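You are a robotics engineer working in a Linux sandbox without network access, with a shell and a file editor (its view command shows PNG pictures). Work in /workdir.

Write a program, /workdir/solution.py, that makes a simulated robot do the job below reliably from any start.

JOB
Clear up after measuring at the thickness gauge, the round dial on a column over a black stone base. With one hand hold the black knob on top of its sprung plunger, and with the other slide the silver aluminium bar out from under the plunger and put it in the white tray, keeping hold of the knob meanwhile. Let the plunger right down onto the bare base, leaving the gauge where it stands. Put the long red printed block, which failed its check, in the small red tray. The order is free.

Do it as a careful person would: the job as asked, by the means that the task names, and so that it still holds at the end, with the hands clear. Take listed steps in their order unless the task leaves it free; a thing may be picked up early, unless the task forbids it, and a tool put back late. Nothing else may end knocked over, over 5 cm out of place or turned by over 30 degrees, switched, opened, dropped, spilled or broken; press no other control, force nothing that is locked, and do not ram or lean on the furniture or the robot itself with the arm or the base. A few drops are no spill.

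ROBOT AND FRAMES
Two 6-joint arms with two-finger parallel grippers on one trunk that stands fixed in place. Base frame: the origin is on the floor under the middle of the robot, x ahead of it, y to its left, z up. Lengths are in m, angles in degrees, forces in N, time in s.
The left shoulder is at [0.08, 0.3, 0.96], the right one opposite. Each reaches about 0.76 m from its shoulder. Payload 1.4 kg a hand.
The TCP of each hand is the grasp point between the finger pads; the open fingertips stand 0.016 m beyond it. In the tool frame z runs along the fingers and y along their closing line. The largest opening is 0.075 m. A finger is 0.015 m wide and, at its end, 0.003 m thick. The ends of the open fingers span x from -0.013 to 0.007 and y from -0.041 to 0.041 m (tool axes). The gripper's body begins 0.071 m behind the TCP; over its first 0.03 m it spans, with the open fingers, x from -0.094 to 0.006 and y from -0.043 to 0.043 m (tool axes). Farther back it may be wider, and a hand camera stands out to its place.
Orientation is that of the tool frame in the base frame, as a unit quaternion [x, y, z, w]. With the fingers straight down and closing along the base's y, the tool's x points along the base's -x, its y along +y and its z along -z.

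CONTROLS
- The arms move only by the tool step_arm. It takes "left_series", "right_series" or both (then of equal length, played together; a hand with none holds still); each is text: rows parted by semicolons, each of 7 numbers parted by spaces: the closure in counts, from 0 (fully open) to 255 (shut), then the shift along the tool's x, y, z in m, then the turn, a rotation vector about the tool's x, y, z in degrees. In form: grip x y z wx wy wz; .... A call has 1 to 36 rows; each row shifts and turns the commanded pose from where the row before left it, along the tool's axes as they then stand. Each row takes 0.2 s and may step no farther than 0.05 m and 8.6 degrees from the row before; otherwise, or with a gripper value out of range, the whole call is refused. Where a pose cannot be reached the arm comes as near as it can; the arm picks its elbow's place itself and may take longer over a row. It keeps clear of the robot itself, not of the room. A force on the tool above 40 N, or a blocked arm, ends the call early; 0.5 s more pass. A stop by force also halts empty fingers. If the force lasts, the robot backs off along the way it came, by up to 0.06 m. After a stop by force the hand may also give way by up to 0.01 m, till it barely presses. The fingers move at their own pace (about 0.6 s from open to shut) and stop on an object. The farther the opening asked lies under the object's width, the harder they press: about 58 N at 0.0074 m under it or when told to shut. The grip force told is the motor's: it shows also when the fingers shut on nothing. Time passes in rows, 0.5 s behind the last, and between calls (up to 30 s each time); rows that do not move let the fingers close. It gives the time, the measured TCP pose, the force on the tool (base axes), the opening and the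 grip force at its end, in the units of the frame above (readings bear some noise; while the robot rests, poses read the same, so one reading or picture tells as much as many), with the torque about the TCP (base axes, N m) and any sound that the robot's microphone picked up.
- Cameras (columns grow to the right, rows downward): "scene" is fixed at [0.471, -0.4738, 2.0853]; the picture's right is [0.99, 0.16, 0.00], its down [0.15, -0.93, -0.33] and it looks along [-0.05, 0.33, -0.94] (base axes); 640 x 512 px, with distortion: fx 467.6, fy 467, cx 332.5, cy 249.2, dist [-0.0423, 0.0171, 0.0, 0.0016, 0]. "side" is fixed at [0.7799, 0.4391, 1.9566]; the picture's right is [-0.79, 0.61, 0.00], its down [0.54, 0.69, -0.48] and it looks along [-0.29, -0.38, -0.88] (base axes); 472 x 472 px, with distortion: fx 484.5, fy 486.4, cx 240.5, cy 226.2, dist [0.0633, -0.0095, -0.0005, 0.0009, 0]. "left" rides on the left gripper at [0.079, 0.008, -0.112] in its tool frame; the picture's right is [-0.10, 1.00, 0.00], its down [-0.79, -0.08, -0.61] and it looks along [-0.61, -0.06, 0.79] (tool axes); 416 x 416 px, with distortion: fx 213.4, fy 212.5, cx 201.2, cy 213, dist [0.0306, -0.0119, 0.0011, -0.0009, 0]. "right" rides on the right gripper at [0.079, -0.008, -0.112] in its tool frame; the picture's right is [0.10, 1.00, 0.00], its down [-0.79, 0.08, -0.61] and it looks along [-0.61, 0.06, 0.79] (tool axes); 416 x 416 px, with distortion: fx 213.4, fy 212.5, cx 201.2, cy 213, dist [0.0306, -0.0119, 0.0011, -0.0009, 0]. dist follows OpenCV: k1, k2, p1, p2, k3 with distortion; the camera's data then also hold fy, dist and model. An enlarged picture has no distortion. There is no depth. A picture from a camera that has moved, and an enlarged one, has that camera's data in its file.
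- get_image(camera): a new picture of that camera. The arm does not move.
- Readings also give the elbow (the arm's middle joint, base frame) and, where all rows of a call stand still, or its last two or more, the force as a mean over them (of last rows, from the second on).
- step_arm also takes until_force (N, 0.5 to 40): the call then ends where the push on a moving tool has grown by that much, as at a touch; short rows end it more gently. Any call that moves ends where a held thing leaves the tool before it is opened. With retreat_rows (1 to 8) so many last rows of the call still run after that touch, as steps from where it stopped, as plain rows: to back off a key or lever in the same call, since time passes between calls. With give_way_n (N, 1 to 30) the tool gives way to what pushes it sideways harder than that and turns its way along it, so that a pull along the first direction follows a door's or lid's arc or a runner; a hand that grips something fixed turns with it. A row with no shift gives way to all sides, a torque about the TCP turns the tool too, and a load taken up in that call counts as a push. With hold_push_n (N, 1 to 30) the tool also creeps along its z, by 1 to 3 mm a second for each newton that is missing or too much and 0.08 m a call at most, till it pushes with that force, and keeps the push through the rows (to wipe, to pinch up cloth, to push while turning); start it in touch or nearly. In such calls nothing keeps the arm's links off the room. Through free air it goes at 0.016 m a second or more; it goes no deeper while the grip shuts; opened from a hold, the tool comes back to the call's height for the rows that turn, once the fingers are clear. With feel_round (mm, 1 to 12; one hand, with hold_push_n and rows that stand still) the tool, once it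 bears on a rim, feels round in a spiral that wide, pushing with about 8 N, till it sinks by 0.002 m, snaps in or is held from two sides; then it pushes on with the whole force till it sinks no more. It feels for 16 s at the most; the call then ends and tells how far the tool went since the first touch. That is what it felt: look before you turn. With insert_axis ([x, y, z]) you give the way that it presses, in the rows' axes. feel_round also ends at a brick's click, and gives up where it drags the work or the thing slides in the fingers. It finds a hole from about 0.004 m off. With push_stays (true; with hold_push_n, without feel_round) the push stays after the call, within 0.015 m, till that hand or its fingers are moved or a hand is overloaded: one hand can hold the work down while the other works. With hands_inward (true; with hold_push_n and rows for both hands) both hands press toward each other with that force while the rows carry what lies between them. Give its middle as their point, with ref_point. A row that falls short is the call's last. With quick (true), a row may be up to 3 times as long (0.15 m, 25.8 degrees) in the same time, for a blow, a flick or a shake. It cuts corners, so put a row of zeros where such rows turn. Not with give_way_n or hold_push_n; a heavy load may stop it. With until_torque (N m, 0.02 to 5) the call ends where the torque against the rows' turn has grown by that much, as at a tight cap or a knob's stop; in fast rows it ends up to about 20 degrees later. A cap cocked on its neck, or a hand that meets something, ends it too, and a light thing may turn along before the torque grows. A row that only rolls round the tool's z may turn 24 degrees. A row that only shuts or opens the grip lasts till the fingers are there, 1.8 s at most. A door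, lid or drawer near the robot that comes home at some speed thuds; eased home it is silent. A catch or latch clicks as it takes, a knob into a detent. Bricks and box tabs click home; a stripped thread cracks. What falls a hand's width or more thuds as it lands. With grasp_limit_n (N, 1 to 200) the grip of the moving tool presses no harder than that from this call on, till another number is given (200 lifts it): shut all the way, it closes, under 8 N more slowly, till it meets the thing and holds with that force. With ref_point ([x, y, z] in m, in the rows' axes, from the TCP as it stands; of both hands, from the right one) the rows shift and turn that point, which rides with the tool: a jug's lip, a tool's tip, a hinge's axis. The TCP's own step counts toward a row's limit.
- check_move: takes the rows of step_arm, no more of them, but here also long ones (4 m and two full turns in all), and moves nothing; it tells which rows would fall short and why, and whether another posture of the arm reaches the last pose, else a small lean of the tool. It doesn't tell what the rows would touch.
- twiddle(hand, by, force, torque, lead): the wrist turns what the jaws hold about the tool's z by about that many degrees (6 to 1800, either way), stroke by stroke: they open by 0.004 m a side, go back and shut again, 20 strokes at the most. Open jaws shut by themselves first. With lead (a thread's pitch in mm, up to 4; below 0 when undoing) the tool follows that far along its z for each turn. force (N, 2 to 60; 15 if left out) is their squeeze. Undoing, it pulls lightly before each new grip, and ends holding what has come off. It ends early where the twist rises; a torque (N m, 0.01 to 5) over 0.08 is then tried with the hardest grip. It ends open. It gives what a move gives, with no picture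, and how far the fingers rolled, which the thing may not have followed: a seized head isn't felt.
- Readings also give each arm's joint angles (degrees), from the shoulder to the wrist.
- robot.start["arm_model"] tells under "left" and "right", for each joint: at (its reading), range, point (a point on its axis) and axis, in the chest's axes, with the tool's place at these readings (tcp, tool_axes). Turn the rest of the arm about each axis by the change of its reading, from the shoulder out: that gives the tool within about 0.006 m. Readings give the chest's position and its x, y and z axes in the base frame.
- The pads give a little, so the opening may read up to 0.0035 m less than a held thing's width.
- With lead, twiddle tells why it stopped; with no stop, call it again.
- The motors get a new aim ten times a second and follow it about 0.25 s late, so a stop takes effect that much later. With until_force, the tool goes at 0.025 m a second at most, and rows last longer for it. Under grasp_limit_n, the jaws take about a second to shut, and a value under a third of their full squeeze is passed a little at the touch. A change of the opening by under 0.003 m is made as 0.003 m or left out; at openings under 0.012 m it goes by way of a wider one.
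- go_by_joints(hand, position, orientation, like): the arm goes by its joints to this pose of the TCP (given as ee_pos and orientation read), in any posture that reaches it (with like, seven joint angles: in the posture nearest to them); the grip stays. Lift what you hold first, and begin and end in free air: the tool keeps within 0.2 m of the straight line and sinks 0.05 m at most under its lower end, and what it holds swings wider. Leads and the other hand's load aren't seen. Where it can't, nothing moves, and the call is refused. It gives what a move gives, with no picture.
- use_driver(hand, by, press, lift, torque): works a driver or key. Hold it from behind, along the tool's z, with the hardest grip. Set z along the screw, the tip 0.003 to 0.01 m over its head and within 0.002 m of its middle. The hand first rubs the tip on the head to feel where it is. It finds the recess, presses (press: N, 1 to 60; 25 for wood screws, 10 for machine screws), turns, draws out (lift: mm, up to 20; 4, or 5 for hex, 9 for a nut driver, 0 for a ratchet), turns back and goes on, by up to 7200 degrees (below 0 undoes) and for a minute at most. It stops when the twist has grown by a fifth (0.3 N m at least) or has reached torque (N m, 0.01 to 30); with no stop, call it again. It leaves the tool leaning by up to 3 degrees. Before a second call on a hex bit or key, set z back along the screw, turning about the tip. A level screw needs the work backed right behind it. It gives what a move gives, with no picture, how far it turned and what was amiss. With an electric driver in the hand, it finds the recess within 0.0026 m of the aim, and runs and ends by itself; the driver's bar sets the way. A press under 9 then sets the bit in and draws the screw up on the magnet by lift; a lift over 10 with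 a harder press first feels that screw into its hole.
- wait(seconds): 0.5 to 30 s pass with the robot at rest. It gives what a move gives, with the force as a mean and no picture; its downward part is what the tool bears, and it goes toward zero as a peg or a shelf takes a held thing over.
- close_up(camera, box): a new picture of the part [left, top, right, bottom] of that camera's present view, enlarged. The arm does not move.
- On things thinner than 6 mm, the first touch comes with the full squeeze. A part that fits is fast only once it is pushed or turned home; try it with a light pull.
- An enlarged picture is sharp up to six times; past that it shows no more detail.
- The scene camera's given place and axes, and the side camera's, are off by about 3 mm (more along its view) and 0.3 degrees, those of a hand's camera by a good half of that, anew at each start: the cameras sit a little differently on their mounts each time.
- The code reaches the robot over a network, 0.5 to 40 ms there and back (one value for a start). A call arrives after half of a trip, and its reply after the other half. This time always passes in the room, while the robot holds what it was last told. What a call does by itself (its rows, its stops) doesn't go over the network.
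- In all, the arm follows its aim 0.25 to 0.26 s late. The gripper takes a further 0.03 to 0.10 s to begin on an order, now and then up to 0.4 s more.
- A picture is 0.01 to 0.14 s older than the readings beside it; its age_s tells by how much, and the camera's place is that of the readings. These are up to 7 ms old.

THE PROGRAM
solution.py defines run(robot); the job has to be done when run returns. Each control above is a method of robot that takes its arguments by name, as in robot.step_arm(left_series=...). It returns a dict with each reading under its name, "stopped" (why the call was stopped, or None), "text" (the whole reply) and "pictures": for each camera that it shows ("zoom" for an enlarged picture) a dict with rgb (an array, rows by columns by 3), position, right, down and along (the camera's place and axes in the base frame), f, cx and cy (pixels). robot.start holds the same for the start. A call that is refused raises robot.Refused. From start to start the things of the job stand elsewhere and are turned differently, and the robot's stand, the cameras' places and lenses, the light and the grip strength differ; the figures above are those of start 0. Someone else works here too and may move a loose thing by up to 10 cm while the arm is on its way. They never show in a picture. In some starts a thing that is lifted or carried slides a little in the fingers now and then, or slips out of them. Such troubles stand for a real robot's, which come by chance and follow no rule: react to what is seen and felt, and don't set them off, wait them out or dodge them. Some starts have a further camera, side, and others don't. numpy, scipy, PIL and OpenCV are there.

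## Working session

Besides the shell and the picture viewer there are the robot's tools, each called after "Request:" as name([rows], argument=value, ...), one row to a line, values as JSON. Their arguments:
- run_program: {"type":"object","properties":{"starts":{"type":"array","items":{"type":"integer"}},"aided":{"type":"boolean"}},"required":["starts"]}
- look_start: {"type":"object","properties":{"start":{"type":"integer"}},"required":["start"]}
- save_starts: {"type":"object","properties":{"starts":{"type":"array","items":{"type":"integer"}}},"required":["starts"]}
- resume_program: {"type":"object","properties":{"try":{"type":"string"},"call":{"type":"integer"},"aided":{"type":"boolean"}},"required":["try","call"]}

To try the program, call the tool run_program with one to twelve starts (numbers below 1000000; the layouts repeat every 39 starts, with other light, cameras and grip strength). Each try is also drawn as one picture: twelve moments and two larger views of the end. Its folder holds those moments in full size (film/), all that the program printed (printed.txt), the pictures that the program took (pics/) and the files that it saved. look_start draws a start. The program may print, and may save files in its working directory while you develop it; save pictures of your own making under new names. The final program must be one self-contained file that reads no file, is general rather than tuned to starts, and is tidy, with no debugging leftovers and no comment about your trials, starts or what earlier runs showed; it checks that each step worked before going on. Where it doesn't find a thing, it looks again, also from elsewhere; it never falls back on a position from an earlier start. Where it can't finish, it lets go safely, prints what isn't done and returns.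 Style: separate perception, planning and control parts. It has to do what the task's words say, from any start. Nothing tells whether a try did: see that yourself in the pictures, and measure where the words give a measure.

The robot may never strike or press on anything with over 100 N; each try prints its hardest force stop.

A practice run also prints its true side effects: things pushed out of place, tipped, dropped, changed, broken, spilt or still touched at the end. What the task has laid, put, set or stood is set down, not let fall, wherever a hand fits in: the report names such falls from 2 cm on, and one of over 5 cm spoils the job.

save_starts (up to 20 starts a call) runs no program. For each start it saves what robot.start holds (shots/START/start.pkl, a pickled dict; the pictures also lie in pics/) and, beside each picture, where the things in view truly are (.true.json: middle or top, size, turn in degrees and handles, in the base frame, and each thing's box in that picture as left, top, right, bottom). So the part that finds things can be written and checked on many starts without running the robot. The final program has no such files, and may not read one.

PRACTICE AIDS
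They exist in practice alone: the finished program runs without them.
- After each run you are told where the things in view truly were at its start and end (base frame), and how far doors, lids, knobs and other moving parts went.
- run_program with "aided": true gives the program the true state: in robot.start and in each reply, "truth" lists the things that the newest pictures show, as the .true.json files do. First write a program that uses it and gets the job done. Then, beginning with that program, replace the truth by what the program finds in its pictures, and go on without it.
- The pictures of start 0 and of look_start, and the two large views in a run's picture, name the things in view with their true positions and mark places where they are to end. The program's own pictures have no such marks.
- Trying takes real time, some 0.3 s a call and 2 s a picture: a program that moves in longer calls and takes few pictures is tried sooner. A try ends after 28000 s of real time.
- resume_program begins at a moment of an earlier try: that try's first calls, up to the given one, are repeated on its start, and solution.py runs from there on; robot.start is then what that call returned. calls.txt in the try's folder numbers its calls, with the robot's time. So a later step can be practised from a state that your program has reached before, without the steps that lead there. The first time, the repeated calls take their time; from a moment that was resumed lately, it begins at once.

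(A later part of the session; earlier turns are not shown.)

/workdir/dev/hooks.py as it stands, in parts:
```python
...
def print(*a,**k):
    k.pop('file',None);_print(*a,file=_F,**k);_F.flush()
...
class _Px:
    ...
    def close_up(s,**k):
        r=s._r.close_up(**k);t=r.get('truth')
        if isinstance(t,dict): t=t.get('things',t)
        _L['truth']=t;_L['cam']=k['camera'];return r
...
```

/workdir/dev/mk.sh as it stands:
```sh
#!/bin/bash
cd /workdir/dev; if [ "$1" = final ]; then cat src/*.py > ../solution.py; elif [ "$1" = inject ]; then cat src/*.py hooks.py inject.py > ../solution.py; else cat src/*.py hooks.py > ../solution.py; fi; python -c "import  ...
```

View /tmp/a.png

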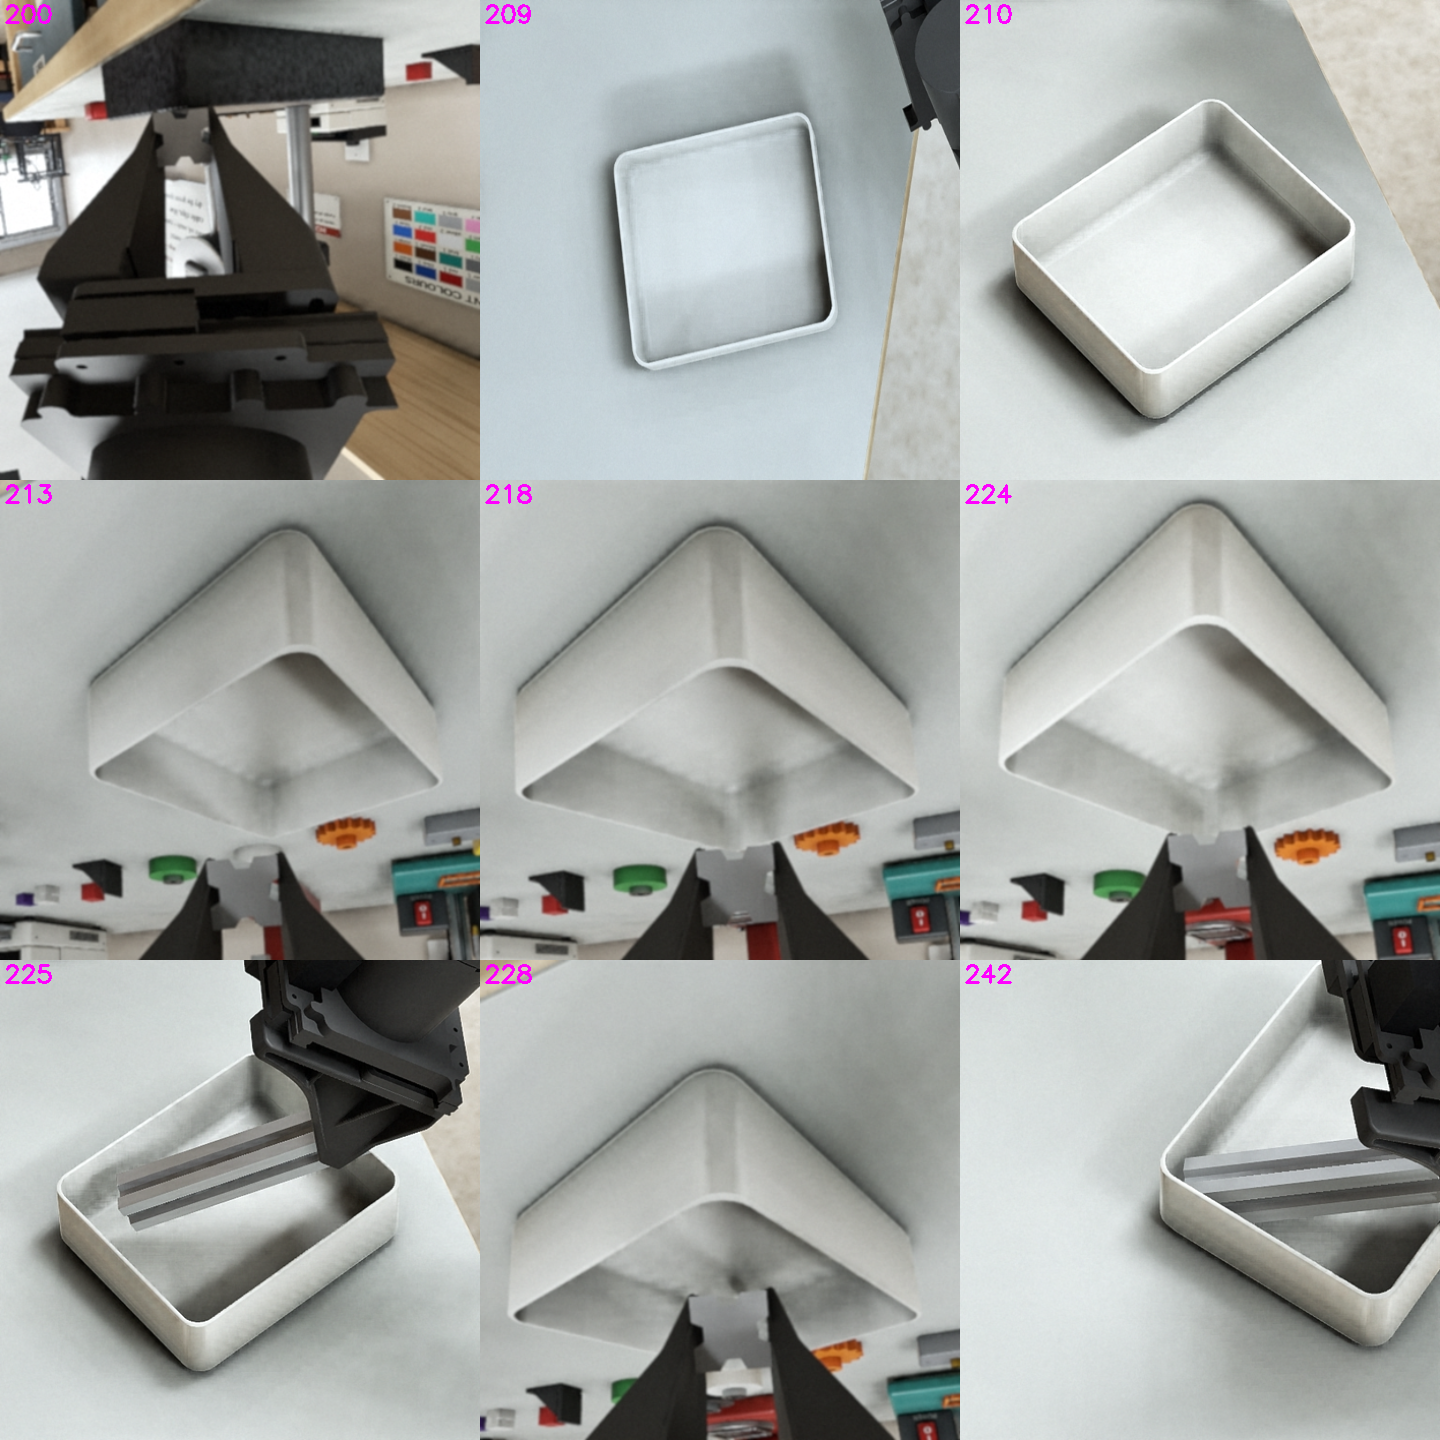

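```bash
cd /workdir/dev; ./mk.sh; cat src/40_paths.py
```

```text
3018 ../solution.py
# ======================================================================================
# Planning: free space and paths
# ======================================================================================

REST = np.array([0, -15, 110, 55, 90, 0.0])
LEAST_REACH = 0.24                 # of the TCP from the shoulder, where the hand is level with the robot's chest
LINK_MARGIN = 0.012                # by which the links, which no camera watches, may be nearer to a thing than thought
# In the frame of the bench's front edge: the bench, and the room behind the strip that is worked
# on, which is left to small parts and to machines.
WORK_STRIP = 0.29
FURNITURE = Thing("furniture", None, (3, 3, 0), [Box((0, 1), (-1.2, 1.2), (-BENCH, 0))])
BACK_OF_BENCH = Thing("back of the bench", None, (3, 3, 0), [
    Box((WORK_STRIP, 1), (-1.2, 1.2), (0, 0.045)), Box((0.4, 1), (-1.2, 1.2), (0, 0.5))])


class Space:
    """What an arm has to keep clear of: the bench, things, and the other arm. The pose of the
    bench's front edge may still be unknown."""

    def __init__(self, things, bench, other=None):
        self.things, self.bench = things, bench
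        self.fixed = [] if bench is None else [FURNITURE.at(bench), BACK_OF_BENCH.at(bench)]
        self.other = None if other is None else other[other[:, 3] > 0]

    def including(self, thing):
        return Space(self.things + [thing], self.bench, self.other)

    def raised(self, height):
        """The same, with the things also standing higher up."""
        higher = [thing.at(shifted(thing.pose, height * Z)) for thing in self.things]
        return Space(self.things + higher, self.bench, self.other)

    def gaps(self, spheres, margin=0.0):
        """How far each sphere is from anything; from the things on the bench, less a margin."""
        centres, radii = spheres[:, :3], spheres[:, 3]
        gaps = np.min([thing.distance(centres) for thing in self.fixed] or [centres[:, 2] - BENCH], axis=0)
        for thing in self.things:
            near = np.linalg.norm(centres - thing.middle, axis=1) < np.linalg.norm(thing.size) / 2 + 0.1
            if near.any():
                gaps[near] = np.minimum(gaps[near], thing.distance(centres[near]) - margin)
        if self.other is not None:
            spans = np.linalg.norm(centres[:, None] - self.other[:, :3], axis=2) - self.other[:, 3]
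            gaps = np.minimum(gaps, spans.min(1))
        return gaps - radii

    def link_gap(self, links):
        return self.gaps(links[3:], LINK_MARGIN).min()

    def clearance(self, arm, q, hand):
        """The least distance of the arm from anything, its own upper links included."""
        own, links = np.split(arm.spheres(q, hand), [len(hand)])
        spans = np.linalg.norm(own[:, None, :3] - links[:11, :3], axis=2) - links[:11, 3] - own[:, 3:]
        return min(self.gaps(own).min(), self.link_gap(links), spans.min() + 0.03)


def at_rest(swing):
    """The arm drawn back, with its first joint at this angle."""
    return REST + (swing, 0, 0, 0, 0, 0)


def passable(arm, ends, hand, space, margin):
    """A test for the postures on a way: they keep the margin, or less where they are near an
    end that itself lies closer to things."""
    gaps = [(arm.tool(q), space.clearance(arm, q, hand)) for q in ends]

    def allowed(q):
        if joint_room(q) < min(1.5, *map(joint_room, ends)):
            return False
        T = arm.tool(q)
        least = min(margin, *(0.7 * gap - 0.001 + 0.12 * apart(T, end)[0] for end, gap in gaps))
        return space.clearance(arm, q, hand) >= least

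    return allowed


def find_path(arm, start, goal, hand, space, margin):
    """Corner points of a free path in joint space, or None."""
    allowed = passable(arm, (start, goal), hand, space, margin)

    def free(a, b):
        count = int(np.abs((b - a) * (1, 1, 1, 0.6, 0.5, 0.3)).max() / 1.5) + 2
        shares = np.linspace(0, 1, count + 1)[1:-1]
        return all(allowed(a + (b - a) * share) for share in shares[np.argsort(np.abs(shares - 0.5))])

    def length(*corners):
        return sum(np.linalg.norm((b - a) * (1, 1, 1, 0.5, 0.4, 0.25)) for a, b in zip(corners, corners[1:]))

    if free(start, goal):
        return [start, goal]
    random = np.random.default_rng(0)
    vias = [REST]
    for _ in range(400):
        share = np.clip(random.uniform(-0.3, 1.3), 0, 1)
        scatter = random.standard_normal(6) * (15, 20, 20, 20, 15, 15) * random.random()
        vias.append(np.clip(start + (goal - start) * share + scatter, JOINT_LOW + 4, JOINT_HIGH - 4))
    first, last = [], []
    for via in sorted(filter(allowed, vias), key=lambda via: length(start, via, goal))[:120]:
        onward, back = free(via, goal), free(start, via)
        if onward and back:
            return [start, via, goal]
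        first += [via] * back
        last += [via] * onward
    for a, b in sorted(itertools.product(first, last), key=lambda pair: length(start, *pair, goal))[:80]:
        if free(a, b):
            return [start, a, b, goal]
    return None


def any_path(arm, start, goal, hand, space):
    """A free path, if need be a narrow one or one on which the arm is first drawn back; or None."""
    for stops in ((start, goal), (start, at_rest(start[0]), at_rest(goal[0]), goal)):
        legs = [find_path(arm, a, b, hand, space, 0.03) or find_path(arm, a, b, hand, space, 0.012)
                for a, b in zip(stops, stops[1:])]
        if all(legs):
            return [start] + [q for leg in legs for q in leg[1:]]
    return None


def low_path(arm, start, goal, hand, space, margin=0.012):
    """A path on which the TCP goes straight, arching no higher than it has to, or None."""
    allowed = passable(arm, (start, goal), hand, space, margin)
    a, b = arm.tool(start)[:3, 3], arm.tool(goal)[:3, 3]
    shares = np.linspace(0, 1, int(np.abs(goal - start).max() / 2) + 8)[1:-1]
    for arch in (0, 0.01, 0.02, 0.035, 0.06):
        path = [arm.joints(pose(arm.tool(start + (goal - start) * share)[:3, :3],
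                                a + (b - a) * share + arch * np.sin(np.pi * share) ** 0.6 * Z)) for share in shares]
        if all(map(allowed, path)):
            return [start, *path, goal]
    return None


def level_path(arm, start, goal, hand, space):
    """A path on which the tool keeps its slant: aside, in toward the shoulder, round, and likewise
    out again; or None. As a load may sag, it does not pass low over things; if it has to, it keeps
    as far in as the robot's body allows."""
    def leg(q, other, reach, allowed):
        for swing in np.sign(q[0] - other[0]) * np.arange(0, 21, 4):
            aside = q + (swing, -2, 0, 2, 0, 0)
            T = arm.tool(aside)
            out = (T[:3, 3] - arm.root) * (1, 1, 0)
            inward = straight_path(arm, aside, shifted(T, min(reach / np.linalg.norm(out) - 1, 0) * out + 0.03 * Z), 24)
            path = inward and [*np.linspace(q, aside, 12, endpoint=False), *inward]
            if path and all(map(allowed, path)):
                return path
        return None

    inmost_first = np.linspace(LEAST_REACH, 0.42, 10)
    for room, reaches in ((space.raised(0.04), inmost_first[::-1]), (space, inmost_first)):
        allowed = passable(arm, (start, goal), hand, room, 0.025)
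        for reach in reaches:
            first, last = leg(start, goal, reach, allowed), leg(goal, start, reach, allowed)
            if first and last and all(map(allowed, np.linspace(first[-1], last[-1], 40))):
                return first + last[::-1]
    return None


def straight_path(arm, start, goal, steps=8):
    """A path on which the tool goes straight to a pose, or None."""
    first = arm.tool(start)
    path = [arm.joints(between(first, goal, share)) for share in np.linspace(0, 1, steps + 1)[1:]]
    return [start, *path] if min(map(joint_room, path)) > min(0, joint_room(start) - 1) else None


def way_out(arm, start, hand, space):
    """A short path that leads from among the things, upward if nothing is in the way."""
    T = arm.tool(start)
    back = np.cross(Z, T[:3, 1])

    def room(path):
        return sum(min(space.clearance(arm, q, hand), 0.015) for q in path)

    shifts = (0.035 * Z, 0.035 * Z + 0.012 * back, -0.05 * T[:3, 2], 0.05 * back + 0.005 * Z)
    paths = [straight_path(arm, start, shifted(T, shift)) for shift in shifts]
    swings = ((0, -4, 0, 0, 0, 0), (-5, -1, 0, 0, 0, 0), (5, -1, 0, 0, 0, 0), (0, -11, 17, -6, 0, 0))
    paths += [list(np.linspace(start, start + swing, 9)) for swing in swings]
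    return max(filter(None, paths), key=room)


def eased(arm, path, pace):
    """Postures along a path, at most pace (m) apart at the tool, starting and ending softly."""
    fine = np.vstack([np.linspace(a, b, int(np.abs(b - a).max() / 3) + 1, endpoint=False)
                      for a, b in zip(path, path[1:])] + [path[-1]])
    poses = [arm.tool(q) for q in fine]
    spans = np.array(list(itertools.starmap(apart, zip(poses, poses[1:])))) / (pace, 170 * pace)
    spans = np.maximum(spans.max(1), np.abs(np.diff(fine, axis=0)).max(1) / (250 * pace))
    effort = np.concatenate([[0], np.cumsum(spans + 1e-6)])
    for count in itertools.count(1):
        speed = np.minimum(np.minimum(np.arange(count) + 1, count - np.arange(count)) / 3, 1)
        if speed.sum() >= effort[-1]:
            marks = np.cumsum(speed) / speed.sum() * effort[-1]
            return np.array([np.interp(marks, effort, angles) for angles in fine.T]).T
```

Request:
run_program(starts=[929], aided=true)

```text
start 929: the program ran to its end; ended at 279 s after 207 calls; force stops 0; side effects: none; picture: runs/080_start929/film.png
truly, at the start (base frame, m): thickness gauge lifting knob middle [0.547, -0.32, 1.087], slid to 0.0195 (shut 0.0, open 0.04); profile offcut middle [0.552, -0.31, 0.91], turned -90.0 degrees; flake tray middle [0.611, -0.04, 0.88], turned 111.0 degrees; rough printed block middle [0.554, -0.512, 0.872], turned 37.0 degrees; red parts tray middle [0.647, -0.713, 0.873], turned 24.0 degrees; thickness gauge zero button middle [0.53, -0.32, 1.003], slid to -0.0 (shut 0.0, open 0.003); thickness gauge middle [0.58, -0.32, 0.975], turned -90.0 degrees; assembly bench swatches drawer middle [0.696, 0.33, 0.745], slid to 0.0 (shut 0.0, open 0.33); thickness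 gauge power switch middle [0.61, -0.32, 1.037], turned to -12.0 degrees (shut -12.0, open 12.0); flexible printed bumper middle [0.8, 0.27, 0.87]; flexible printed bumper middle [0.8, 0.37, 0.87]; assembly bench fittings drawer middle [0.696, -0.22, 0.745], slid to 0.0 (shut 0.0, open 0.33)
truly, at the end (base frame, m): thickness gauge lifting knob middle [0.547, -0.32, 1.067], slid to -0.0 (shut 0.0, open 0.04); profile offcut middle [0.615, -0.041, 0.874], turned -16.0 degrees; flake tray middle [0.611, -0.04, 0.88], turned 111.0 degrees; rough printed block middle [0.62, -0.691, 0.876], turned 94.0 degrees; red parts tray middle [0.619, -0.688, 0.873], turned 3.0 degrees; thickness gauge zero button middle [0.53, -0.32, 1.003], slid to -0.0 (shut 0.0, open 0.003); thickness gauge middle [0.58, -0.32, 0.975], turned -90.0 degrees; thickness gauge power switch middle [0.61, -0.32, 1.037], turned to -12.0 degrees (shut -12.0, open 12.0)
truly, parts that move: thickness gauge lifting knob slides from 0 (shut) to 40 (open) mm: 19.5 at the start, -0 to 35.8 on the way, -0 at the end; thickness gauge zero button slides from 0 (shut) to 3 (open) mm: -0 at the start, -0 to -0 on the way, -0 at the end; assembly bench swatches drawer slides from 0 (shut) to 330 (open) mm: 0 at the start, 0 to 0 on the way, 0 at the end; thickness gauge power switch turns from -12 (shut) to 12 (open) degrees: -12 at the start, -12 to -12 on the way, -12 at the end; assembly bench fittings drawer slides from 0 (shut) to 330 (open) mm: 0 at the start, 0 to 0 on the way, 0 at the end; assembly bench prints drawer slides from 0 (shut) to 330 (open) mm: 0 at the start, 0 to 0 on the way, 0 at the end; cell tester cradle spring contact slides from 0 (shut) to 5 (open) mm: -0 at the start, -0 to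 -0 on the way, -0 at the end; second printed roller bearing slides from 0 (shut) to 6 (open) mm: 0 at the start, 0 to 0 on the way, 0 at the end
   6.2 the block or the red tray is out of reach
```

```bash
cd /workdir/dev; cat resume.py; cat > ../solution.py <<'E'
import cv2
def run(robot):
    s=robot.start
    for k in s:
        if k.startswith('left_') or k=='t': print(k,s[k])
    for cam in ('side','scene','left'):
        r=robot.get_image(camera=cam)
        t=r.get('truth')
        if isinstance(t,dict): t=t.get('things',t)
        for x in t or []:
            if 'offcut' in str(x) or 'flake' in str(x): print(cam,x)
    r=robot.close_up(camera='side',box=[130,60,330,260])
E
cat src/45_plans.py
```

```text
_run2=run
class _Rs:
    def __init__(s,r):
        s._r=r;s.start=dict(r.start);P=dict(s.start.get('pictures',{}))
        for c in('scene','side','left','right'):
            if c not in P:
                try: P.update(r.get_image(camera=c)['pictures'])
                except Exception as e: _print('no',c,e)
        s.start['pictures']=P
    def __getattr__(s,n): return getattr(s._r,n)
Job.clear_block=lambda self:None
def run(robot): _run2(_Rs(robot))
# ======================================================================================
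# Planning: where to look from, how to take hold and how to set down
# ======================================================================================

HOVER = 0.009                      # of fingers or load over what they are about to go down beside
GRIP_DEPTH = 0.013                 # of the fingertips under a thing's top
KNOB_LIFT, TRAY_LIFT = 0.012, 0.022
KNOB_REACH = 0.0205                # farthest that the knob's middle may lie beyond the TCP and still be held
HANDY, AWKWARD = 6.4, 8            # costs up to which a way of laying a thing down is planned, and kept
LET_GO, EASE_OFF = 0.005, 0.003    # how much wider than a thing the fingers open in a tray, and in a snug one
SNUG = 0.004                       # play under which a thing goes into a tray nose first
PAD_SPAN = 0.027                   # length over which a slanting finger lies against a thing
PIVOT = 0.075                      # from the pads to the point about which the bar turns when they push its end aside
WALL_GAP = 0.028                   # opening of the fingers that go down round a wall
SKEWS = (0, -10, 10, -20, 20, -30, 30)         # by which the fingers may meet a thing and turn it
COMFORT = np.array([6, 6, 14, 6, 6, 6])        # degrees of room at which a joint costs 1

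# tool: the tool's pose in the thing's frame.
Grasp = collections.namedtuple("Grasp", "tool width opening")
# entry, release: the load's poses in the tray's frame as it passes the rim and as it is let go.
# tolerance: what the hand may miss them by, along its heading and across it.
Berth = collections.namedtuple("Berth", "entry release tolerance snug")


def strain(q):
    """Cost of a posture; it grows toward the ends of the joints' ranges."""
    if joint_room(q) < 2.5:
        return np.inf
    return ((COMFORT / (q - JOINT_LOW)) ** 2 + (COMFORT.min() / (JOINT_HIGH - q)) ** 2).sum()


def strain_over(arm, T, shift):
    """The greatest strain on motors or links in a pose and in that pose shifted."""
    return max(strain(model.joints(place)) for model in (arm, Arm(arm.side)) for place in (T, shifted(T, shift)))


def crowding(gap, least=0.002):
    return (0.004 / gap) ** 2 if gap > least else np.inf


def cheapest(options, extra, floor=0.0):
    """The best of (cost, option) pairs and its whole cost; extra(option) is the part of the
    cost that is slow to work out, and seldom under the floor."""
    best, least = None, np.inf
    for cost, option in sorted(options, key=lambda pair: pair[0]):
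        if cost + floor >= least:
            break
        cost += extra(option)
        if cost < least:
            best, least = option, cost
    return best, least


def pinch(rotation, place, tips):
    """The tool with its pads over a place and its lowest fingertip at the given height."""
    lowest = (finger_points(FINGER[:2], 0, 1) @ rotation[2]).min()
    return pose(rotation, (*(place - rotation[:2] @ PAD), tips - lowest))


def viewpoint(arm, point, heading, pitch, space):
    """A posture with the fingers pointing at a point from a safe distance, about as given."""
    straight = (arm.heading_to(point) - heading + 180) % 360 - 180
    options = []
    distances = (0.08, 0.1, 0.13, 0.16, 0.2)
    for back, share, steepness in itertools.product(distances, np.linspace(0, 1, 6), (0, -10, 10, -20)):
        rotation = tool_rotation(heading + share * straight, pitch + share * (50 - pitch) + steepness)
        T = pose(rotation, point - back * rotation[:, 2])
        options.append((strain_over(arm, T, 0.01 * Z) + 20 * back + share + abs(steepness) / 30, arm.joints(T)))
    hand = hand_spheres(OPEN)
    return cheapest(options, lambda q: crowding(space.clearance(arm, q, hand), 0.035))[0]


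def lookouts(arm, space):
    """Postures from which a hand's camera has the bench in view, piece by piece. Until the bench
    is known, the arm stays drawn back."""
    if space.bench is None:
        return [at_rest(swing) for swing in (0, -35, 30)]
    beside = apply(inverse(space.bench), arm.root)[1]
    points = [apply(space.bench, (0.08, beside + arm.mirror * inward, 0.1)) for inward in (0, 0.2, 0.4, -0.2, -0.4)]
    postures = [viewpoint(arm, point, arm.heading_to(point), 75, space) for point in points]
    return [q for q in postures if q is not None]


def gripped(thing, T, grasp):
    """A thing in the tool frame, once the fingers at T have shut on it and squared it up."""
    load = inverse(T) @ thing.pose
    across = load[:3, np.abs(load[1, :2]).argmax()]
    squaring = Rotation.align_vectors([Y], [across * np.sign(across[1])])[0].as_rotvec()
    load = swivel(PAD, 1, np.degrees(squaring)) @ load
    return thing.at(shifted(load, -apply(load @ grasp.tool, PAD)[1] * Y))


def skewed(tool, width, skew, room):
    """A grasp that meets a thing askew by some degrees, with some room beside the fingers."""
    span = width / np.cos(np.radians(skew)) + PAD_SPAN * abs(np.tan(np.radians(skew)))
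    return Grasp(swivel(apply(tool, PAD), skew) @ tool, width, min(span + room, OPEN))


def holds(thing, leaning=False):
    """Tool poses and widths for pinching a lying thing from above, at its middle or toward its
    nearer end. At the farthest reach the fingers take it by the very edge. Of a leaning thing
    they may take the farther end, and less of its height."""
    for heading, pitch in itertools.product((0, 90, 180, 270), range(30, 125, 5)):
        along, across = np.abs(thing.size[:2] @ turn(Z, heading)[:2, :2])
        offsets = [0, 0.27 * along] if along > across and (pitch < 60 or leaning) else [0]
        offsets += [-0.27 * along] if leaning else [along / 2 - 0.007] if pitch < 40 else []
        for offset, depth in itertools.product(offsets, (GRIP_DEPTH, 0.008)[:1 + leaning]) if across < OPEN else ():
            place = -offset * turn(Z, heading)[:2, 0]
            yield pinch(tool_rotation(heading, pitch), place, thing.size[2] - depth), across


def off_centre(thing, tool):
    """Cost of holding a thing away from its middle; it leaps where little of the pads is on it."""
    offset = np.abs(apply(tool, PAD)[:2])
    return 20 * offset.sum() + 5 * ((thing.size[:2] / 2 - offset).min() < 0.009)


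def approach(arm, thing, tool, width, space, skews=SKEWS):
    """The best grasp that leads to a hold, and its cost. That favours a square grasp with room
    beside the fingers, a steep hand and the thing's middle."""
    options = []
    for skew in skews if width < OPEN - 0.02 else (0,):
        for room in (0.026,) if skew else (0.012, 0.026):
            grasp = skewed(tool, width, skew, room)
            options.append((strain_over(arm, thing.pose @ grasp.tool, 0.04 * Z) + (skew / 15) ** 2
                            + 0.008 / (grasp.opening - width), grasp))

    def crowded(grasp):
        stages = [(0, grasp.opening)]
        stages += [] if thing.level else [(0.035, grasp.opening), (0, (grasp.opening + width) / 2), (0, width)]
        return crowding(min(space.clearance(arm, arm.joints(shifted(thing.pose @ grasp.tool, rise * Z)),
                                            hand_spheres(opening, 0.005, 0.004)) for rise, opening in stages))

    best, cost = cheapest(options, crowded)
    return best, cost + ((heading_and_pitch(tool)[1] - 65) / 45) ** 2 + off_centre(thing, tool)


def beds(kind, tray):
    """The ways in which a thing lies in the middle of a tray with play all round: (yaw, play)."""
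    yaws = np.arange(0, 360, 3)
    plays = np.array([(tray.size[:2] / 2 - TRAY_WALL - np.abs(turn(Z, yaw)[:2, :2]) @ kind.size[:2] / 2).min()
                      for yaw in yaws])
    return [(yaw, play) for yaw, play in zip(yaws, plays) if play > 0.62 * plays.max()]


def berths(load, tray):
    """Ways to lower the load, whose pose is that in the tool frame, to the floor of a tray. A snug
    fit is entered nose first and on a slant, so that the nose finds the wall."""
    by_ends = abs(load.pose[1, 0]) > 0.7
    for yaw, play in beds(load, tray):
        if play > SNUG:
            tilts, slant, tolerance = range(-20, 21, 5), 0, (min(play / 3, 0.003),) * 2
        elif by_ends:
            tilts, slant, tolerance = (0,), 0, (0.002, play / 3)
        else:
            tilts, slant, tolerance = (-12, 12), 1, (0.0017, 0.0013)
        for tilt in tilts:
            lying = load.at(pose(turn(Z, yaw) @ turn(Y, tilt)))
            nose = slant * np.sign(tilt) * turn(Z, yaw)[:, 0]
            centred = shifted(lying.pose, (*-lying.middle[:2], -lying.corners()[:, 2].min()))
            yield Berth(shifted(centred, tray.size[2] * Z - 0.0025 * nose),
                        shifted(centred, TRAY_FLOOR * Z + 0.007 * nose), tolerance, play <= SNUG)


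def placement(arm, load, width, tray, space, near=None):
    """The best berth in which the load is let go as low as the fingers can follow, and its cost."""
    to_tool, options = inverse(load.pose), []
    for berth in berths(load, tray):
        T = tray.pose @ berth.release @ to_tool
        way_in = difference(T, tray.pose @ berth.entry @ to_tool)[0] + 2 * HOVER * Z
        fall = load.at(berth.release).middle[2] - TRAY_FLOOR - load.size[2] / 2
        cost = (strain_over(arm, T, way_in) + fall / 0.008 + (0.0008 / min(berth.tolerance)) ** 2
                + (min(heading_and_pitch(T)[1] - 55, 0) / 30) ** 2)
        options.append((cost + (0 if near is None else apart(T, near)[1] / 15), berth))
    hand = hand_spheres(width + LET_GO, 0.003, 0.005)

    def rise(berth):
        spheres = carried(tray.pose @ berth.release @ to_tool, hand)
        return next((height for height in np.arange(0, 0.017, 0.001)
                     if space.gaps(spheres + (0, 0, height, 0)).min() > 0.0025), np.inf)

    def extra(berth):
        if space.link_gap(arm.link_spheres(arm.joints(tray.pose @ berth.release @ to_tool))) < 0.005:
            return np.inf
        height = rise(berth)
        tail = load.at(berth.release).corners()[:, 2].max() - load.size[2] + height
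        return height / 0.008 + (max(tail - tray.size[2] + 0.002, 0) / 0.002 if berth.snug else 0)

    best, cost = cheapest(options, extra)
    return best and best._replace(release=shifted(best.release, rise(best) * Z)), cost


def free_spots(thing, space, origin):
    """Poses on the bench near the origin that keep a thing apart from all others."""
    beside = apply(inverse(space.bench), origin)[1]
    for x, y in itertools.product((0.06, 0.09, 0.13), beside + np.linspace(-0.25, 0.25, 11)):
        spot = space.bench @ pose(place=(x, y, 0))
        if all(other.distance(spot[None, :3, 3])[0] > thing.size[0] / 2 + 0.02 for other in space.things):
            yield from (spot @ pose(turn(Z, yaw)) for yaw in range(0, 360, 15))


def stopover(arm, load, tray, space, origin):
    """The tool's pose for setting its load down on the bench, near the origin, and its cost. If
    there is a tray, the load has to lie so that it can be taken anew in a way that serves for that."""
    suited = [(tool, width) for tool, width in (holds(load) if tray else ())
              if placement(arm, load.at(inverse(tool)), width, tray, space)[1] < HANDY]
    if tray and not suited:
        return None, np.inf
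    hand = hand_spheres(OPEN, padding=0.004)
    leanings = {tilt: load.at(pose()).tipped(Y, tilt).pose @ inverse(load.pose) for tilt in (0, -8, 8, -16, 16)}
    options = [(strain_over(arm, spot @ tool, 0.03 * Z) + 4 * np.linalg.norm(spot[:2, 3] - origin[:2]) + abs(tilt) / 4,
                (spot, spot @ tool)) for spot in free_spots(load, space, origin) for tilt, tool in leanings.items()]

    def extra(option):
        spot, T = option
        if space.clearance(arm, arm.joints(T), hand) < 0.003:
            return np.inf
        return min((approach(arm, load.at(spot), *hold, space, (0,))[1] for hold in suited), default=0)

    best, cost = cheapest(options, extra, 2.5)
    return best and best[1], cost


def grasps(arm, thing, space):
    """All ways of taking a lying thing: their cost, the grasp, and the thing in the tool frame."""
    for tool, width in holds(thing, not thing.level):
        grasp, cost = approach(arm, thing, tool, width, space)
        if grasp:
            yield cost, grasp, thing.at(inverse(tool))


def choose_grasp(arm, thing, tray, space, near=None):
    """The best grasp that also serves to lay the thing in the tray; failing that, the best one
    that serves for a stopover; or None."""
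    options = [(cost + (0 if near is None else apart(thing.pose @ grasp.tool, near)[1] / 15), (grasp, load))
               for cost, grasp, load in grasps(arm, thing, space)]

    def direct(option):
        cost = placement(arm, option[1], option[0].width, tray, space)[1]
        return cost if cost < HANDY else np.inf

    best, least = cheapest(options, direct)
    for cost, (grasp, load) in sorted(options, key=lambda pair: pair[0])[:3]:
        if least > cost + AWKWARD and stopover(arm, load, tray, space, thing.middle)[1] < np.inf:
            return grasp
    return best and best[0]


def knob_pose(arm, plunger, rotation):
    """The pose of the tool, turned as given, for holding the knob, and its cost. It stays as far
    short of the knob as the arm needs for working the plunger; at worst the links are stretched out."""
    knob = apply(plunger.pose, KNOB_HEIGHT * Z)
    options = [(short / 0.004 + (short / 0.008) ** 4, pose(rotation, knob - rotation @ (PAD / 2 + short * Z)))
               for short in np.arange(0, KNOB_REACH + 0.01, 0.001)]

    def effort(T):
        places = [shifted(T, rise * Z) for rise in (-BAR.size[2], 0, KNOB_LIFT)]
        motors, links = (max(strain(model.joints(place)) for place in places) for model in (arm, Arm(arm.side)))
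        return max(motors, min(links, AWKWARD))

    return cheapest(options, effort)


def knob_grasp(arm, plunger, space):
    """The best pose of the tool for holding the knob, and its cost. At the farthest reach the
    hand points upward and takes the knob with the fingertips."""
    options, hand = [], hand_spheres(OPEN)
    for swing, pitch in [*itertools.product((0, -15, 15, -30, 30), (15, 5, 25, -5)), (0, -21)]:
        T, cost = knob_pose(arm, plunger, tool_rotation(arm.heading_to(plunger.middle) + swing, pitch))
        options.append((cost + abs(swing) / 60 + abs(pitch - 15) / 60, T))
    return cheapest(options, lambda T: crowding(space.clearance(arm, arm.joints(T), hand) / 4))


def last_rest(bar, gauge, way):
    """The shift that draws the bar this way as far as the gauge's base still bears it, or None
    if it is about there."""
    bounds = gauge.size[:2] / 2 - 0.012
    wanted = apply(inverse(gauge.pose), bar.middle + 0.1 * way)
    shift = apply(gauge.pose, (*np.clip(wanted[:2], -bounds, bounds), wanted[2])) - bar.middle
    return shift if np.linalg.norm(shift) > 0.012 else None


def way_off(arm, T, bar, plunger, space):
    """The shifts that draw the held bar clear of the plunger, and then away. They lead back along
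    the hand's heading, or as far aside as there is room for where that keeps the bar over the bench."""
    options, hand = [], hand_spheres(bar.size[1])
    for angle in range(-60, 61, 10):
        way = turn(Z, angle) @ np.cross(Z, T[:3, 1])
        length = max(((plunger.middle - bar.corners()) @ way).max(), 0) + 0.016
        shifts = np.array([length * way + 0.004 * Z, 0.024 * way + 0.012 * Z])
        from_edge = apply(inverse(space.bench), bar.middle + shifts.sum(0))[0]
        options.append((abs(angle) / 25 + max(0.035 - from_edge, 0) / 0.01, shifts))

    def extra(shifts):
        stops = [arm.joints(shifted(T, shift)) for shift in (shifts[0] / 2, shifts[0], shifts.sum(0))]
        return max(strain(q) / 4 + crowding(space.clearance(arm, q, hand)) for q in stops)

    best, _ = cheapest(options, extra)
    return options[len(options) // 2][1] if best is None else best


def swept(arm, bar, T):
    """The tool's pose and the bar, once open fingers that meet its end askew have swung aside and
    turned it into line with them."""
    along = bar.pose[:3, 0] * np.sign(bar.pose[:3, 0] @ T[:3, 2])
    pivot, aside = apply(T, PAD) + PIVOT * along, PIVOT * along @ T[:3, 1]
    if abs(aside) < 0.01:
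        return T, bar
    T = swivel(arm.root, np.degrees(aside / np.linalg.norm(pivot - arm.root))) @ T
    return T, bar.at(swivel(pivot, -np.degrees(np.arcsin(along @ T[:3, 1]))) @ bar.pose)


def end_grasp(arm, bar, gauge, space):
    """A grasp of the bar from its nearer end, and its cost. Where the arm cannot line up with the
    bar, it is askew. The grasp that is kept for the tray is as far in as there is room for."""
    end = np.sign((arm.root - bar.middle) @ bar.pose[:3, 0])
    heading = 90 + 90 * end
    swing = np.clip((arm.heading_to(bar.middle) - yaw_of(bar.pose) - heading + 180) % 360 - 180, -42, 42)
    care = 1.0 if (bar.middle - gauge.middle) @ bar.pose[:3, 0] * end > 0.025 else 0.3
    options, insets = [], np.arange(0.012, 0.05, 0.004)
    for pitch, inset, share in itertools.product(range(8, 52, 2), insets, (0, 0.4, 0.7, 0.85, 1)):
        tool = pinch(tool_rotation(heading, pitch), np.array([end * (bar.size[0] / 2 - inset), 0]), 0.005)
        grasp = skewed(tool, bar.size[1], share * swing, 0.02)
        T = bar.pose @ grasp.tool
        poise = 25 * (0.05 - inset) + min((pitch - 39) ** 2 / 64, abs(pitch - 39) / 8)
        options.append((strain_over(arm, T, 0.05 * np.cross(Z, T[:3, 1])) + 8 * share + care * poise, grasp))

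    def extra(grasp):
        T, hand = bar.pose @ grasp.tool, hand_spheres(grasp.opening, 0.005)
        beside = (hand[:, 3] == 0) & (apply(grasp.tool, hand[:, :3])[:, 2] < bar.size[2])
        gaps = [space.gaps(carried(backed(place, way), hand[~beside])).min()
                for place in (T, swept(arm, bar, T)[0]) for way in (0, 0.03, 0.06)]
        return 4 * crowding(min(gaps)) + crowding(space.clearance(arm, arm.joints(T), hand)) / 10

    return cheapest(options, extra)


def extraction(arm, bar, gauge, space):
    """The cost of taking the bar off the gauge, its last grasp, and the bar in the tool frame."""
    total = 0.0
    for _ in range(2):
        grasp, cost = end_grasp(arm, bar, gauge, space)
        if grasp is None:
            return np.inf, None, None
        T, bar = swept(arm, bar, bar.pose @ grasp.tool)
        load, total = gripped(bar, T, grasp), total + cost
        shift = last_rest(load.at(T @ load.pose), gauge, np.cross(Z, T[:3, 1]))
        if shift is None:
            break
        bar = load.at(shifted(T, shift) @ load.pose)
    return total, grasp, load


# ======================================================================================
# Planning: bringing a tray within reach
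# ======================================================================================

def in_place(T, home):
    """Whether a tray has gone so little from its place that it may be left there."""
    distance, angle = apart(T, home)
    return distance < 0.042 and angle < 25


def tray_gaps(tray, space):
    """How far a tray is from the bench's front edge, and from each other thing."""
    points = apply(tray.pose, along_outline(*tray.size[:2] / 2, 0.005, 0.01, 0.01)[:, :3])
    from_edge = apply(inverse(space.bench), points)[:, 0]
    return np.min([from_edge, *(thing.distance(points) for thing in space.things)], axis=1)


def slides_freely(tray, goal, space):
    """Whether a tray stays on the bench and apart from other things on its way to the goal."""
    space = Space([thing for thing in space.things if not is_over(thing, tray)], space.bench)
    least = np.minimum(tray_gaps(tray, space), 0.01) - 0.001
    stops = [tray.at(between(tray.pose, goal, share)) for share in np.linspace(0, 1, 9)]
    return all((tray_gaps(stop, space) > least).all() for stop in stops)


def needs_lifting(tray, goal, space):
    """Whether a tray has far to go, and something is in its way."""
    return apart(tray.pose, goal)[0] > 0.17 and not slides_freely(tray, goal, space)


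def wall_holds(tray, firm):
    """Tool poses for pinching a wall of a tray from above, some way in from its nearer end, with
    their costs. A firm hold is a deep one."""
    bites = [(0.036, 0.012)] + ([] if firm else [(0.024, 0.007), (0.028, 0.007)])
    for heading, side in itertools.product((0, 90, 180, 270), (-1, 1)):
        rotation = turn(Z, heading)[:2, :2]
        along, across = np.abs(tray.size[:2] @ rotation) / 2
        for pitch, (inset, depth) in itertools.product((27, 30, *range(33, 90, 6)), bites):
            place = rotation @ (inset - along, side * (across - TRAY_WALL / 2))
            tool = pinch(tool_rotation(heading, pitch), place, tray.size[2] - depth)
            yield 0.014 / depth + ((pitch - 65) / 45) ** 2, tool


def wall_grasp(arm, tray, goal, space):
    """The best grasp of a wall for moving a tray to the goal, and its cost."""
    options, hand, crowded = [], hand_spheres(WALL_GAP, 0.003, 0.003), space.including(tray)
    for cost, tool in wall_holds(tray, needs_lifting(tray, goal, space)):
        cost += strain_over(arm, goal @ tool, 0.03 * Z)
        for skew in (0, -15, 15, -30, 30) if cost < np.inf else ():
            first = swivel(apply(tool, PAD), skew) @ tool
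            options.append((cost + strain_over(arm, tray.pose @ first, 0.03 * Z) + (skew / 25) ** 2, (first, tool)))

    def extra(option):
        first, last = arm.joints(tray.pose @ option[0]), arm.joints(goal @ option[1])
        return crowding(crowded.clearance(arm, first, hand)) + crowding(space.clearance(arm, last, hand))

    best, cost = cheapest(options, extra)
    return best and Grasp(best[0], TRAY_WALL, WALL_GAP), cost


def near_places(arm, tray, home, space):
    """Poses near its home to which a tray can be slid toward an arm, with their costs."""
    for distance, bearing, spin in itertools.product((0.02, 0.035, 0.08, 0.11, 0.14), (0, -25, 25), range(-44, 45, 11)):
        way = -turn(Z, arm.heading_to(home[:3, 3]) + bearing)[:, 0]
        T = shifted(swivel(home[:3, 3], spin) @ home, distance * way)
        if slides_freely(tray, T, space):
            yield 3 * distance + abs(spin) / 200 + 3 * (not in_place(T, home)), T


def home_places(arm, tray, home, space):
    """The home of a tray and poses that are well within its place, with their costs."""
    yield 0, home
    for cost, T in near_places(arm, tray.at(home), home, space):
        if in_place(between(home, T, 2), home):
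            yield 2 + cost, T


def far_places(arm, tray, home, space):
    """Free poses on the bench, all round an arm, to which a tray can be carried, with their costs."""
    inward = -turn(Z, arm.heading_to(home[:3, 3]))[:, 0]
    for swing, distance in itertools.product(range(-60, 61, 5), np.arange(0.1, 0.31, 0.04)):
        moved = tray.at(swivel(arm.root, swing) @ shifted(home, distance * inward))
        depth = apply(inverse(space.bench), moved.corners())[:, 0].max()
        if tray_gaps(moved, space).min() > 0.03 and depth < WORK_STRIP - 0.02:
            yield 3 * apart(moved.pose, home)[0], moved.pose


def serving(places, arm, tray, home, loads, space):
    """Adds to the cost of each place for a tray that of laying one of the loads, as grasps() gives
    them, in it there. A tray that its load fills has to stay in place: it could not be moved back."""
    snug = beds(loads[0][2], tray)[0][1] < SNUG
    for cost, T in places(arm, tray, home, space):
        if in_place(T, home) or not snug:
            there = space.including(tray.at(T))
            laying = [(taking, placement(arm, load, grasp.width, tray.at(T), there)[1])
                      for taking, grasp, load in loads]
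            yield cost + min((sum(pair) for pair in laying if pair[1] < HANDY), default=np.inf), T


# ======================================================================================
# Planning: pushing a thing to where it can be taken
# ======================================================================================

TIP_ROOM, TIP_FRICTION = 0.007, 0.25           # of the shut fingertips as they go down beside a thing, and on it
SHUT_HAND = hand_spheres(0, 0.003, 0.004)

# tool: the tool's pose in the thing's frame; shift: its way from there; outcome: the thing after that.
Push = collections.namedtuple("Push", "tool shift outcome")


def shut_tips(T, thing):
    """Points on the shut fingers of a tool at T that are lower than a thing's top."""
    points = apply(T, SHUT_HAND[:, :3])
    return points[points[:, 2] < thing.corners()[:, 2].max()]


def pushed(thing, tips, shift):
    """A thing on the bench once some points have shoved it, going by a shift."""
    half = thing.size[:2] / 2
    for points in np.linspace(tips, tips + shift, 60):
        own = apply(inverse(thing.pose), points)[:, :2]
        depths = half - np.abs(own)
        deepest = depths.min(1).argmax()
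        face = depths[deepest].argmin()
        if depths[deepest, face] > 0:
            normal = -np.sign(own[deepest, face]) * thing.pose[:3, face]
            tangent, swing = np.cross(Z, normal), np.cross(Z, points[deepest] - thing.middle) / np.linalg.norm(half)
            mobility = np.eye(3) + np.outer(swing, swing)
            sticking = np.linalg.solve(mobility, shift)
            drag = np.clip(sticking @ tangent / max(sticking @ normal, 1e-6), -TIP_FRICTION, TIP_FRICTION)
            force = normal + drag * tangent
            force *= depths[deepest, face] / (normal @ mobility @ force)
            spin = np.degrees(swing @ force / np.linalg.norm(half))
            thing = thing.at(shifted(swivel(thing.middle, spin) @ thing.pose, force))
    return thing


def pushing_pose(arm, thing, spot, inward, shift, space):
    """The best pose of the tool for pushing a thing, from beside a spot on it, and its cost."""
    options = []
    for swing, pitch in itertools.product(range(-45, 46, 15), range(25, 66, 5)):
        T = pinch(tool_rotation(arm.heading_to(spot) + swing, pitch), spot[:2], spot[2])
        T = shifted(T, -(((shut_tips(T, thing) - spot) @ inward).max() + TIP_ROOM) * inward)
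        options.append((max(strain_over(arm, shifted(T, way), 0.03 * Z) for way in (0, shift)) + abs(swing) / 90, T))
    return cheapest(options, lambda T: crowding(min(
        space.clearance(arm, arm.joints(shifted(T, share * shift)), SHUT_HAND) for share in (0, 0.5, 1))))


def choose_push(arm, thing, space):
    """The best push of the shut fingertips for making a thing easy to take, or None."""
    options = []
    for edge in along_outline(*thing.size[:2] / 2, 0.002, thing.size[2] - GRIP_DEPTH, 0.017):
        spot, inward = apply(thing.pose, edge[:3]), thing.pose[:3, :3] @ np.cross(Z, edge[3:])
        for angle, length in itertools.product((0, -30, 30), (0.03, 0.05)):
            shift = length * turn(Z, angle) @ inward
            T, cost = pushing_pose(arm, thing, spot, inward, shift, space)
            if T is not None:
                push = Push(inverse(thing.pose) @ T, shift, pushed(thing, shut_tips(T, thing), shift))
                depth = apply(inverse(space.bench), push.outcome.corners())[:, 0].max()
                if depth < WORK_STRIP and slides_freely(thing, push.outcome.pose, space):
                    options.append((cost + 10 * length + abs(angle) / 60, push))

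    def taking(push):
        costs = sorted(way[0] for way in grasps(arm, push.outcome, space))
        return np.mean((costs + [AWKWARD] * 2)[:3]) if costs else np.inf

    return cheapest(options, taking, 1)[0]
```

Request:
resume_program(try="079_start929", call=199, aided=true)

```text
start 929: the program ran to its end; ended at 300 s after 4 calls; force stops 0; side effects: gauge plunger is still touched; profile is still touched; picture: runs/081_start929/film.png
truly, at the start (base frame, m): thickness gauge lifting knob middle [0.547, -0.32, 1.087], slid to 0.0195 (shut 0.0, open 0.04); profile offcut middle [0.552, -0.31, 0.91], turned -90.0 degrees; flake tray middle [0.611, -0.04, 0.88], turned 111.0 degrees; rough printed block middle [0.554, -0.512, 0.872], turned 37.0 degrees; red parts tray middle [0.647, -0.713, 0.873], turned 24.0 degrees; thickness gauge zero button middle [0.53, -0.32, 1.003], slid to -0.0 (shut 0.0, open 0.003); thickness gauge middle [0.58, -0.32, 0.975], turned -90.0 degrees; assembly bench swatches drawer middle [0.696, 0.33, 0.745], slid to 0.0 (shut 0.0, open 0.33); thickness gauge power switch middle [0.61, -0.32, 1.037], turned to -12.0 degrees (shut -12.0, open 12.0); flexible printed bumper middle [0.8, 0.27, 0.87]; flexible printed bumper middle [0.8, 0.37, 0.87]; assembly bench fittings drawer middle [0.696, -0.22, 0.745], slid to 0.0 (shut 0.0, open 0.33)
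truly, at the end (base frame, m): thickness gauge lifting knob middle [0.547, -0.32, 1.1], slid to 0.033 (shut 0.0, open 0.04); profile offcut middle [0.609, -0.035, 0.903], turned -15.0 degrees; flake tray middle [0.611, -0.04, 0.88], turned 111.0 degrees; rough printed block middle [0.619, -0.688, 0.876], turned 95.0 degrees; red parts tray middle [0.619, -0.687, 0.873], turned 5.0 degrees; thickness gauge power switch middle [0.61, -0.32, 1.037], turned to -12.0 degrees (shut -12.0, open 12.0); thickness gauge zero button middle [0.53, -0.32, 1.003], slid to -0.0 (shut 0.0, open 0.003); thickness gauge middle [0.58, -0.32, 0.975], turned -90.0 degrees; printed gear middle [0.81, -0.03, 0.869], turned -90.0 degrees; printed housing middle [0.83, 0.06, 0.869], turned -90.0 degrees; first printed roller bearing middle [0.84, -0.12, 0.879], slid to 0.0 (shut 0.0, open 0.006); assembly bench fittings drawer middle [0.696, -0.22, 0.745], slid to 0.0 (shut 0.0, open 0.33); printed roller middle [0.84, -0.12, 0.868], turned -90.0 degrees; first printed housing brass insert middle [0.84, 0.15, 0.881], slid to 0.0 (shut 0.0, open 0.006); second printed roller bearing middle [0.83, -0.21, 0.879], slid to 0.0 (shut 0.0, open 0.006); printed roller middle [0.83, -0.21, 0.868], turned -90.0 degrees
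truly, parts that move: thickness gauge lifting knob slides from 0 (shut) to 40 (open) mm: 19.5 at the start, 19.5 to 33 on the way, 33 at the end; thickness gauge zero button slides from 0 (shut) to 3 (open) mm: -0 at the start, -0 to -0 on the way, -0 at the end; assembly bench swatches drawer slides from 0 (shut) to 330 (open) mm: 0 at the start, 0 to 0 on the way, 0 at the end; thickness gauge power switch turns from -12 (shut) to 12 (open) degrees: -12 at the start, -12 to -12 on the way, -12 at the end; assembly bench fittings drawer slides from 0 (shut) to 330 (open) mm: 0 at the start, 0 to 0 on the way, 0 at the end; assembly bench prints drawer slides from 0 (shut) to 330 (open) mm: 0 at the start, 0 to 0 on the way, 0 at the end; second printed roller bearing slides from 0 (shut) to 6 (open) mm: 0 at the start, 0 to 0 on the way, 0 at the end; first printed roller bearing slides from 0 (shut) to 6 (open) mm: 0 at the start, 0 to 0 on the way, 0 at the end
t 299.3
left_ee_pos [0.5605, -0.0324, 0.9396]
left_orientation [0.128, 0.929, -0.049, 0.344]
left_contact_force [11.8, -9.2, 2.2]
left_moment [-0.01, 0.1, 0.01]
left_grip_width 0.0193
left_grip_force 34.8
left_joint angles [36.0, 54.1, 0.0, 41.1, 46.0, 102.9, 15.7]
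left_elbow [0.2489, 0.1622, 1.115]
side {'name': 'profile offcut', 'centre': [0.609, -0.035, 0.903], 'size': [0.12, 0.02, 0.02], 'yaw': -15.0, 'tilt': 22, 'foot_top_z': [0.871, 0.935]}
side {'name': 'flake tray', 'centre': [0.611, -0.04, 0.88], 'size': [0.11, 0.13, 0.04], 'yaw': 111.0, 'tilt': 0, 'foot_top_z': [0.86, 0.9]}
scene {'name': 'profile offcut', 'centre': [0.609, -0.035, 0.903], 'size': [0.12, 0.02, 0.02], 'yaw': -15.0, 'tilt': 22, 'foot_top_z': [0.871, 0.935]}
scene {'name': 'flake tray', 'centre': [0.611, -0.04, 0.88], 'size': [0.11, 0.13, 0.04], 'yaw': 111.0, 'tilt': 0, 'foot_top_z': [0.86, 0.9]}
left {'name': 'profile offcut', 'centre': [0.609, -0.035, 0.903], 'size': [0.12, 0.02, 0.02], 'yaw': -15.0, 'tilt': 22, 'foot_top_z': [0.871, 0.935]}
left {'name': 'flake tray', 'centre': [0.611, -0.04, 0.88], 'size': [0.11, 0.13, 0.04], 'yaw': 111.0, 'tilt': 0, 'foot_top_z': [0.86, 0.9]}
```

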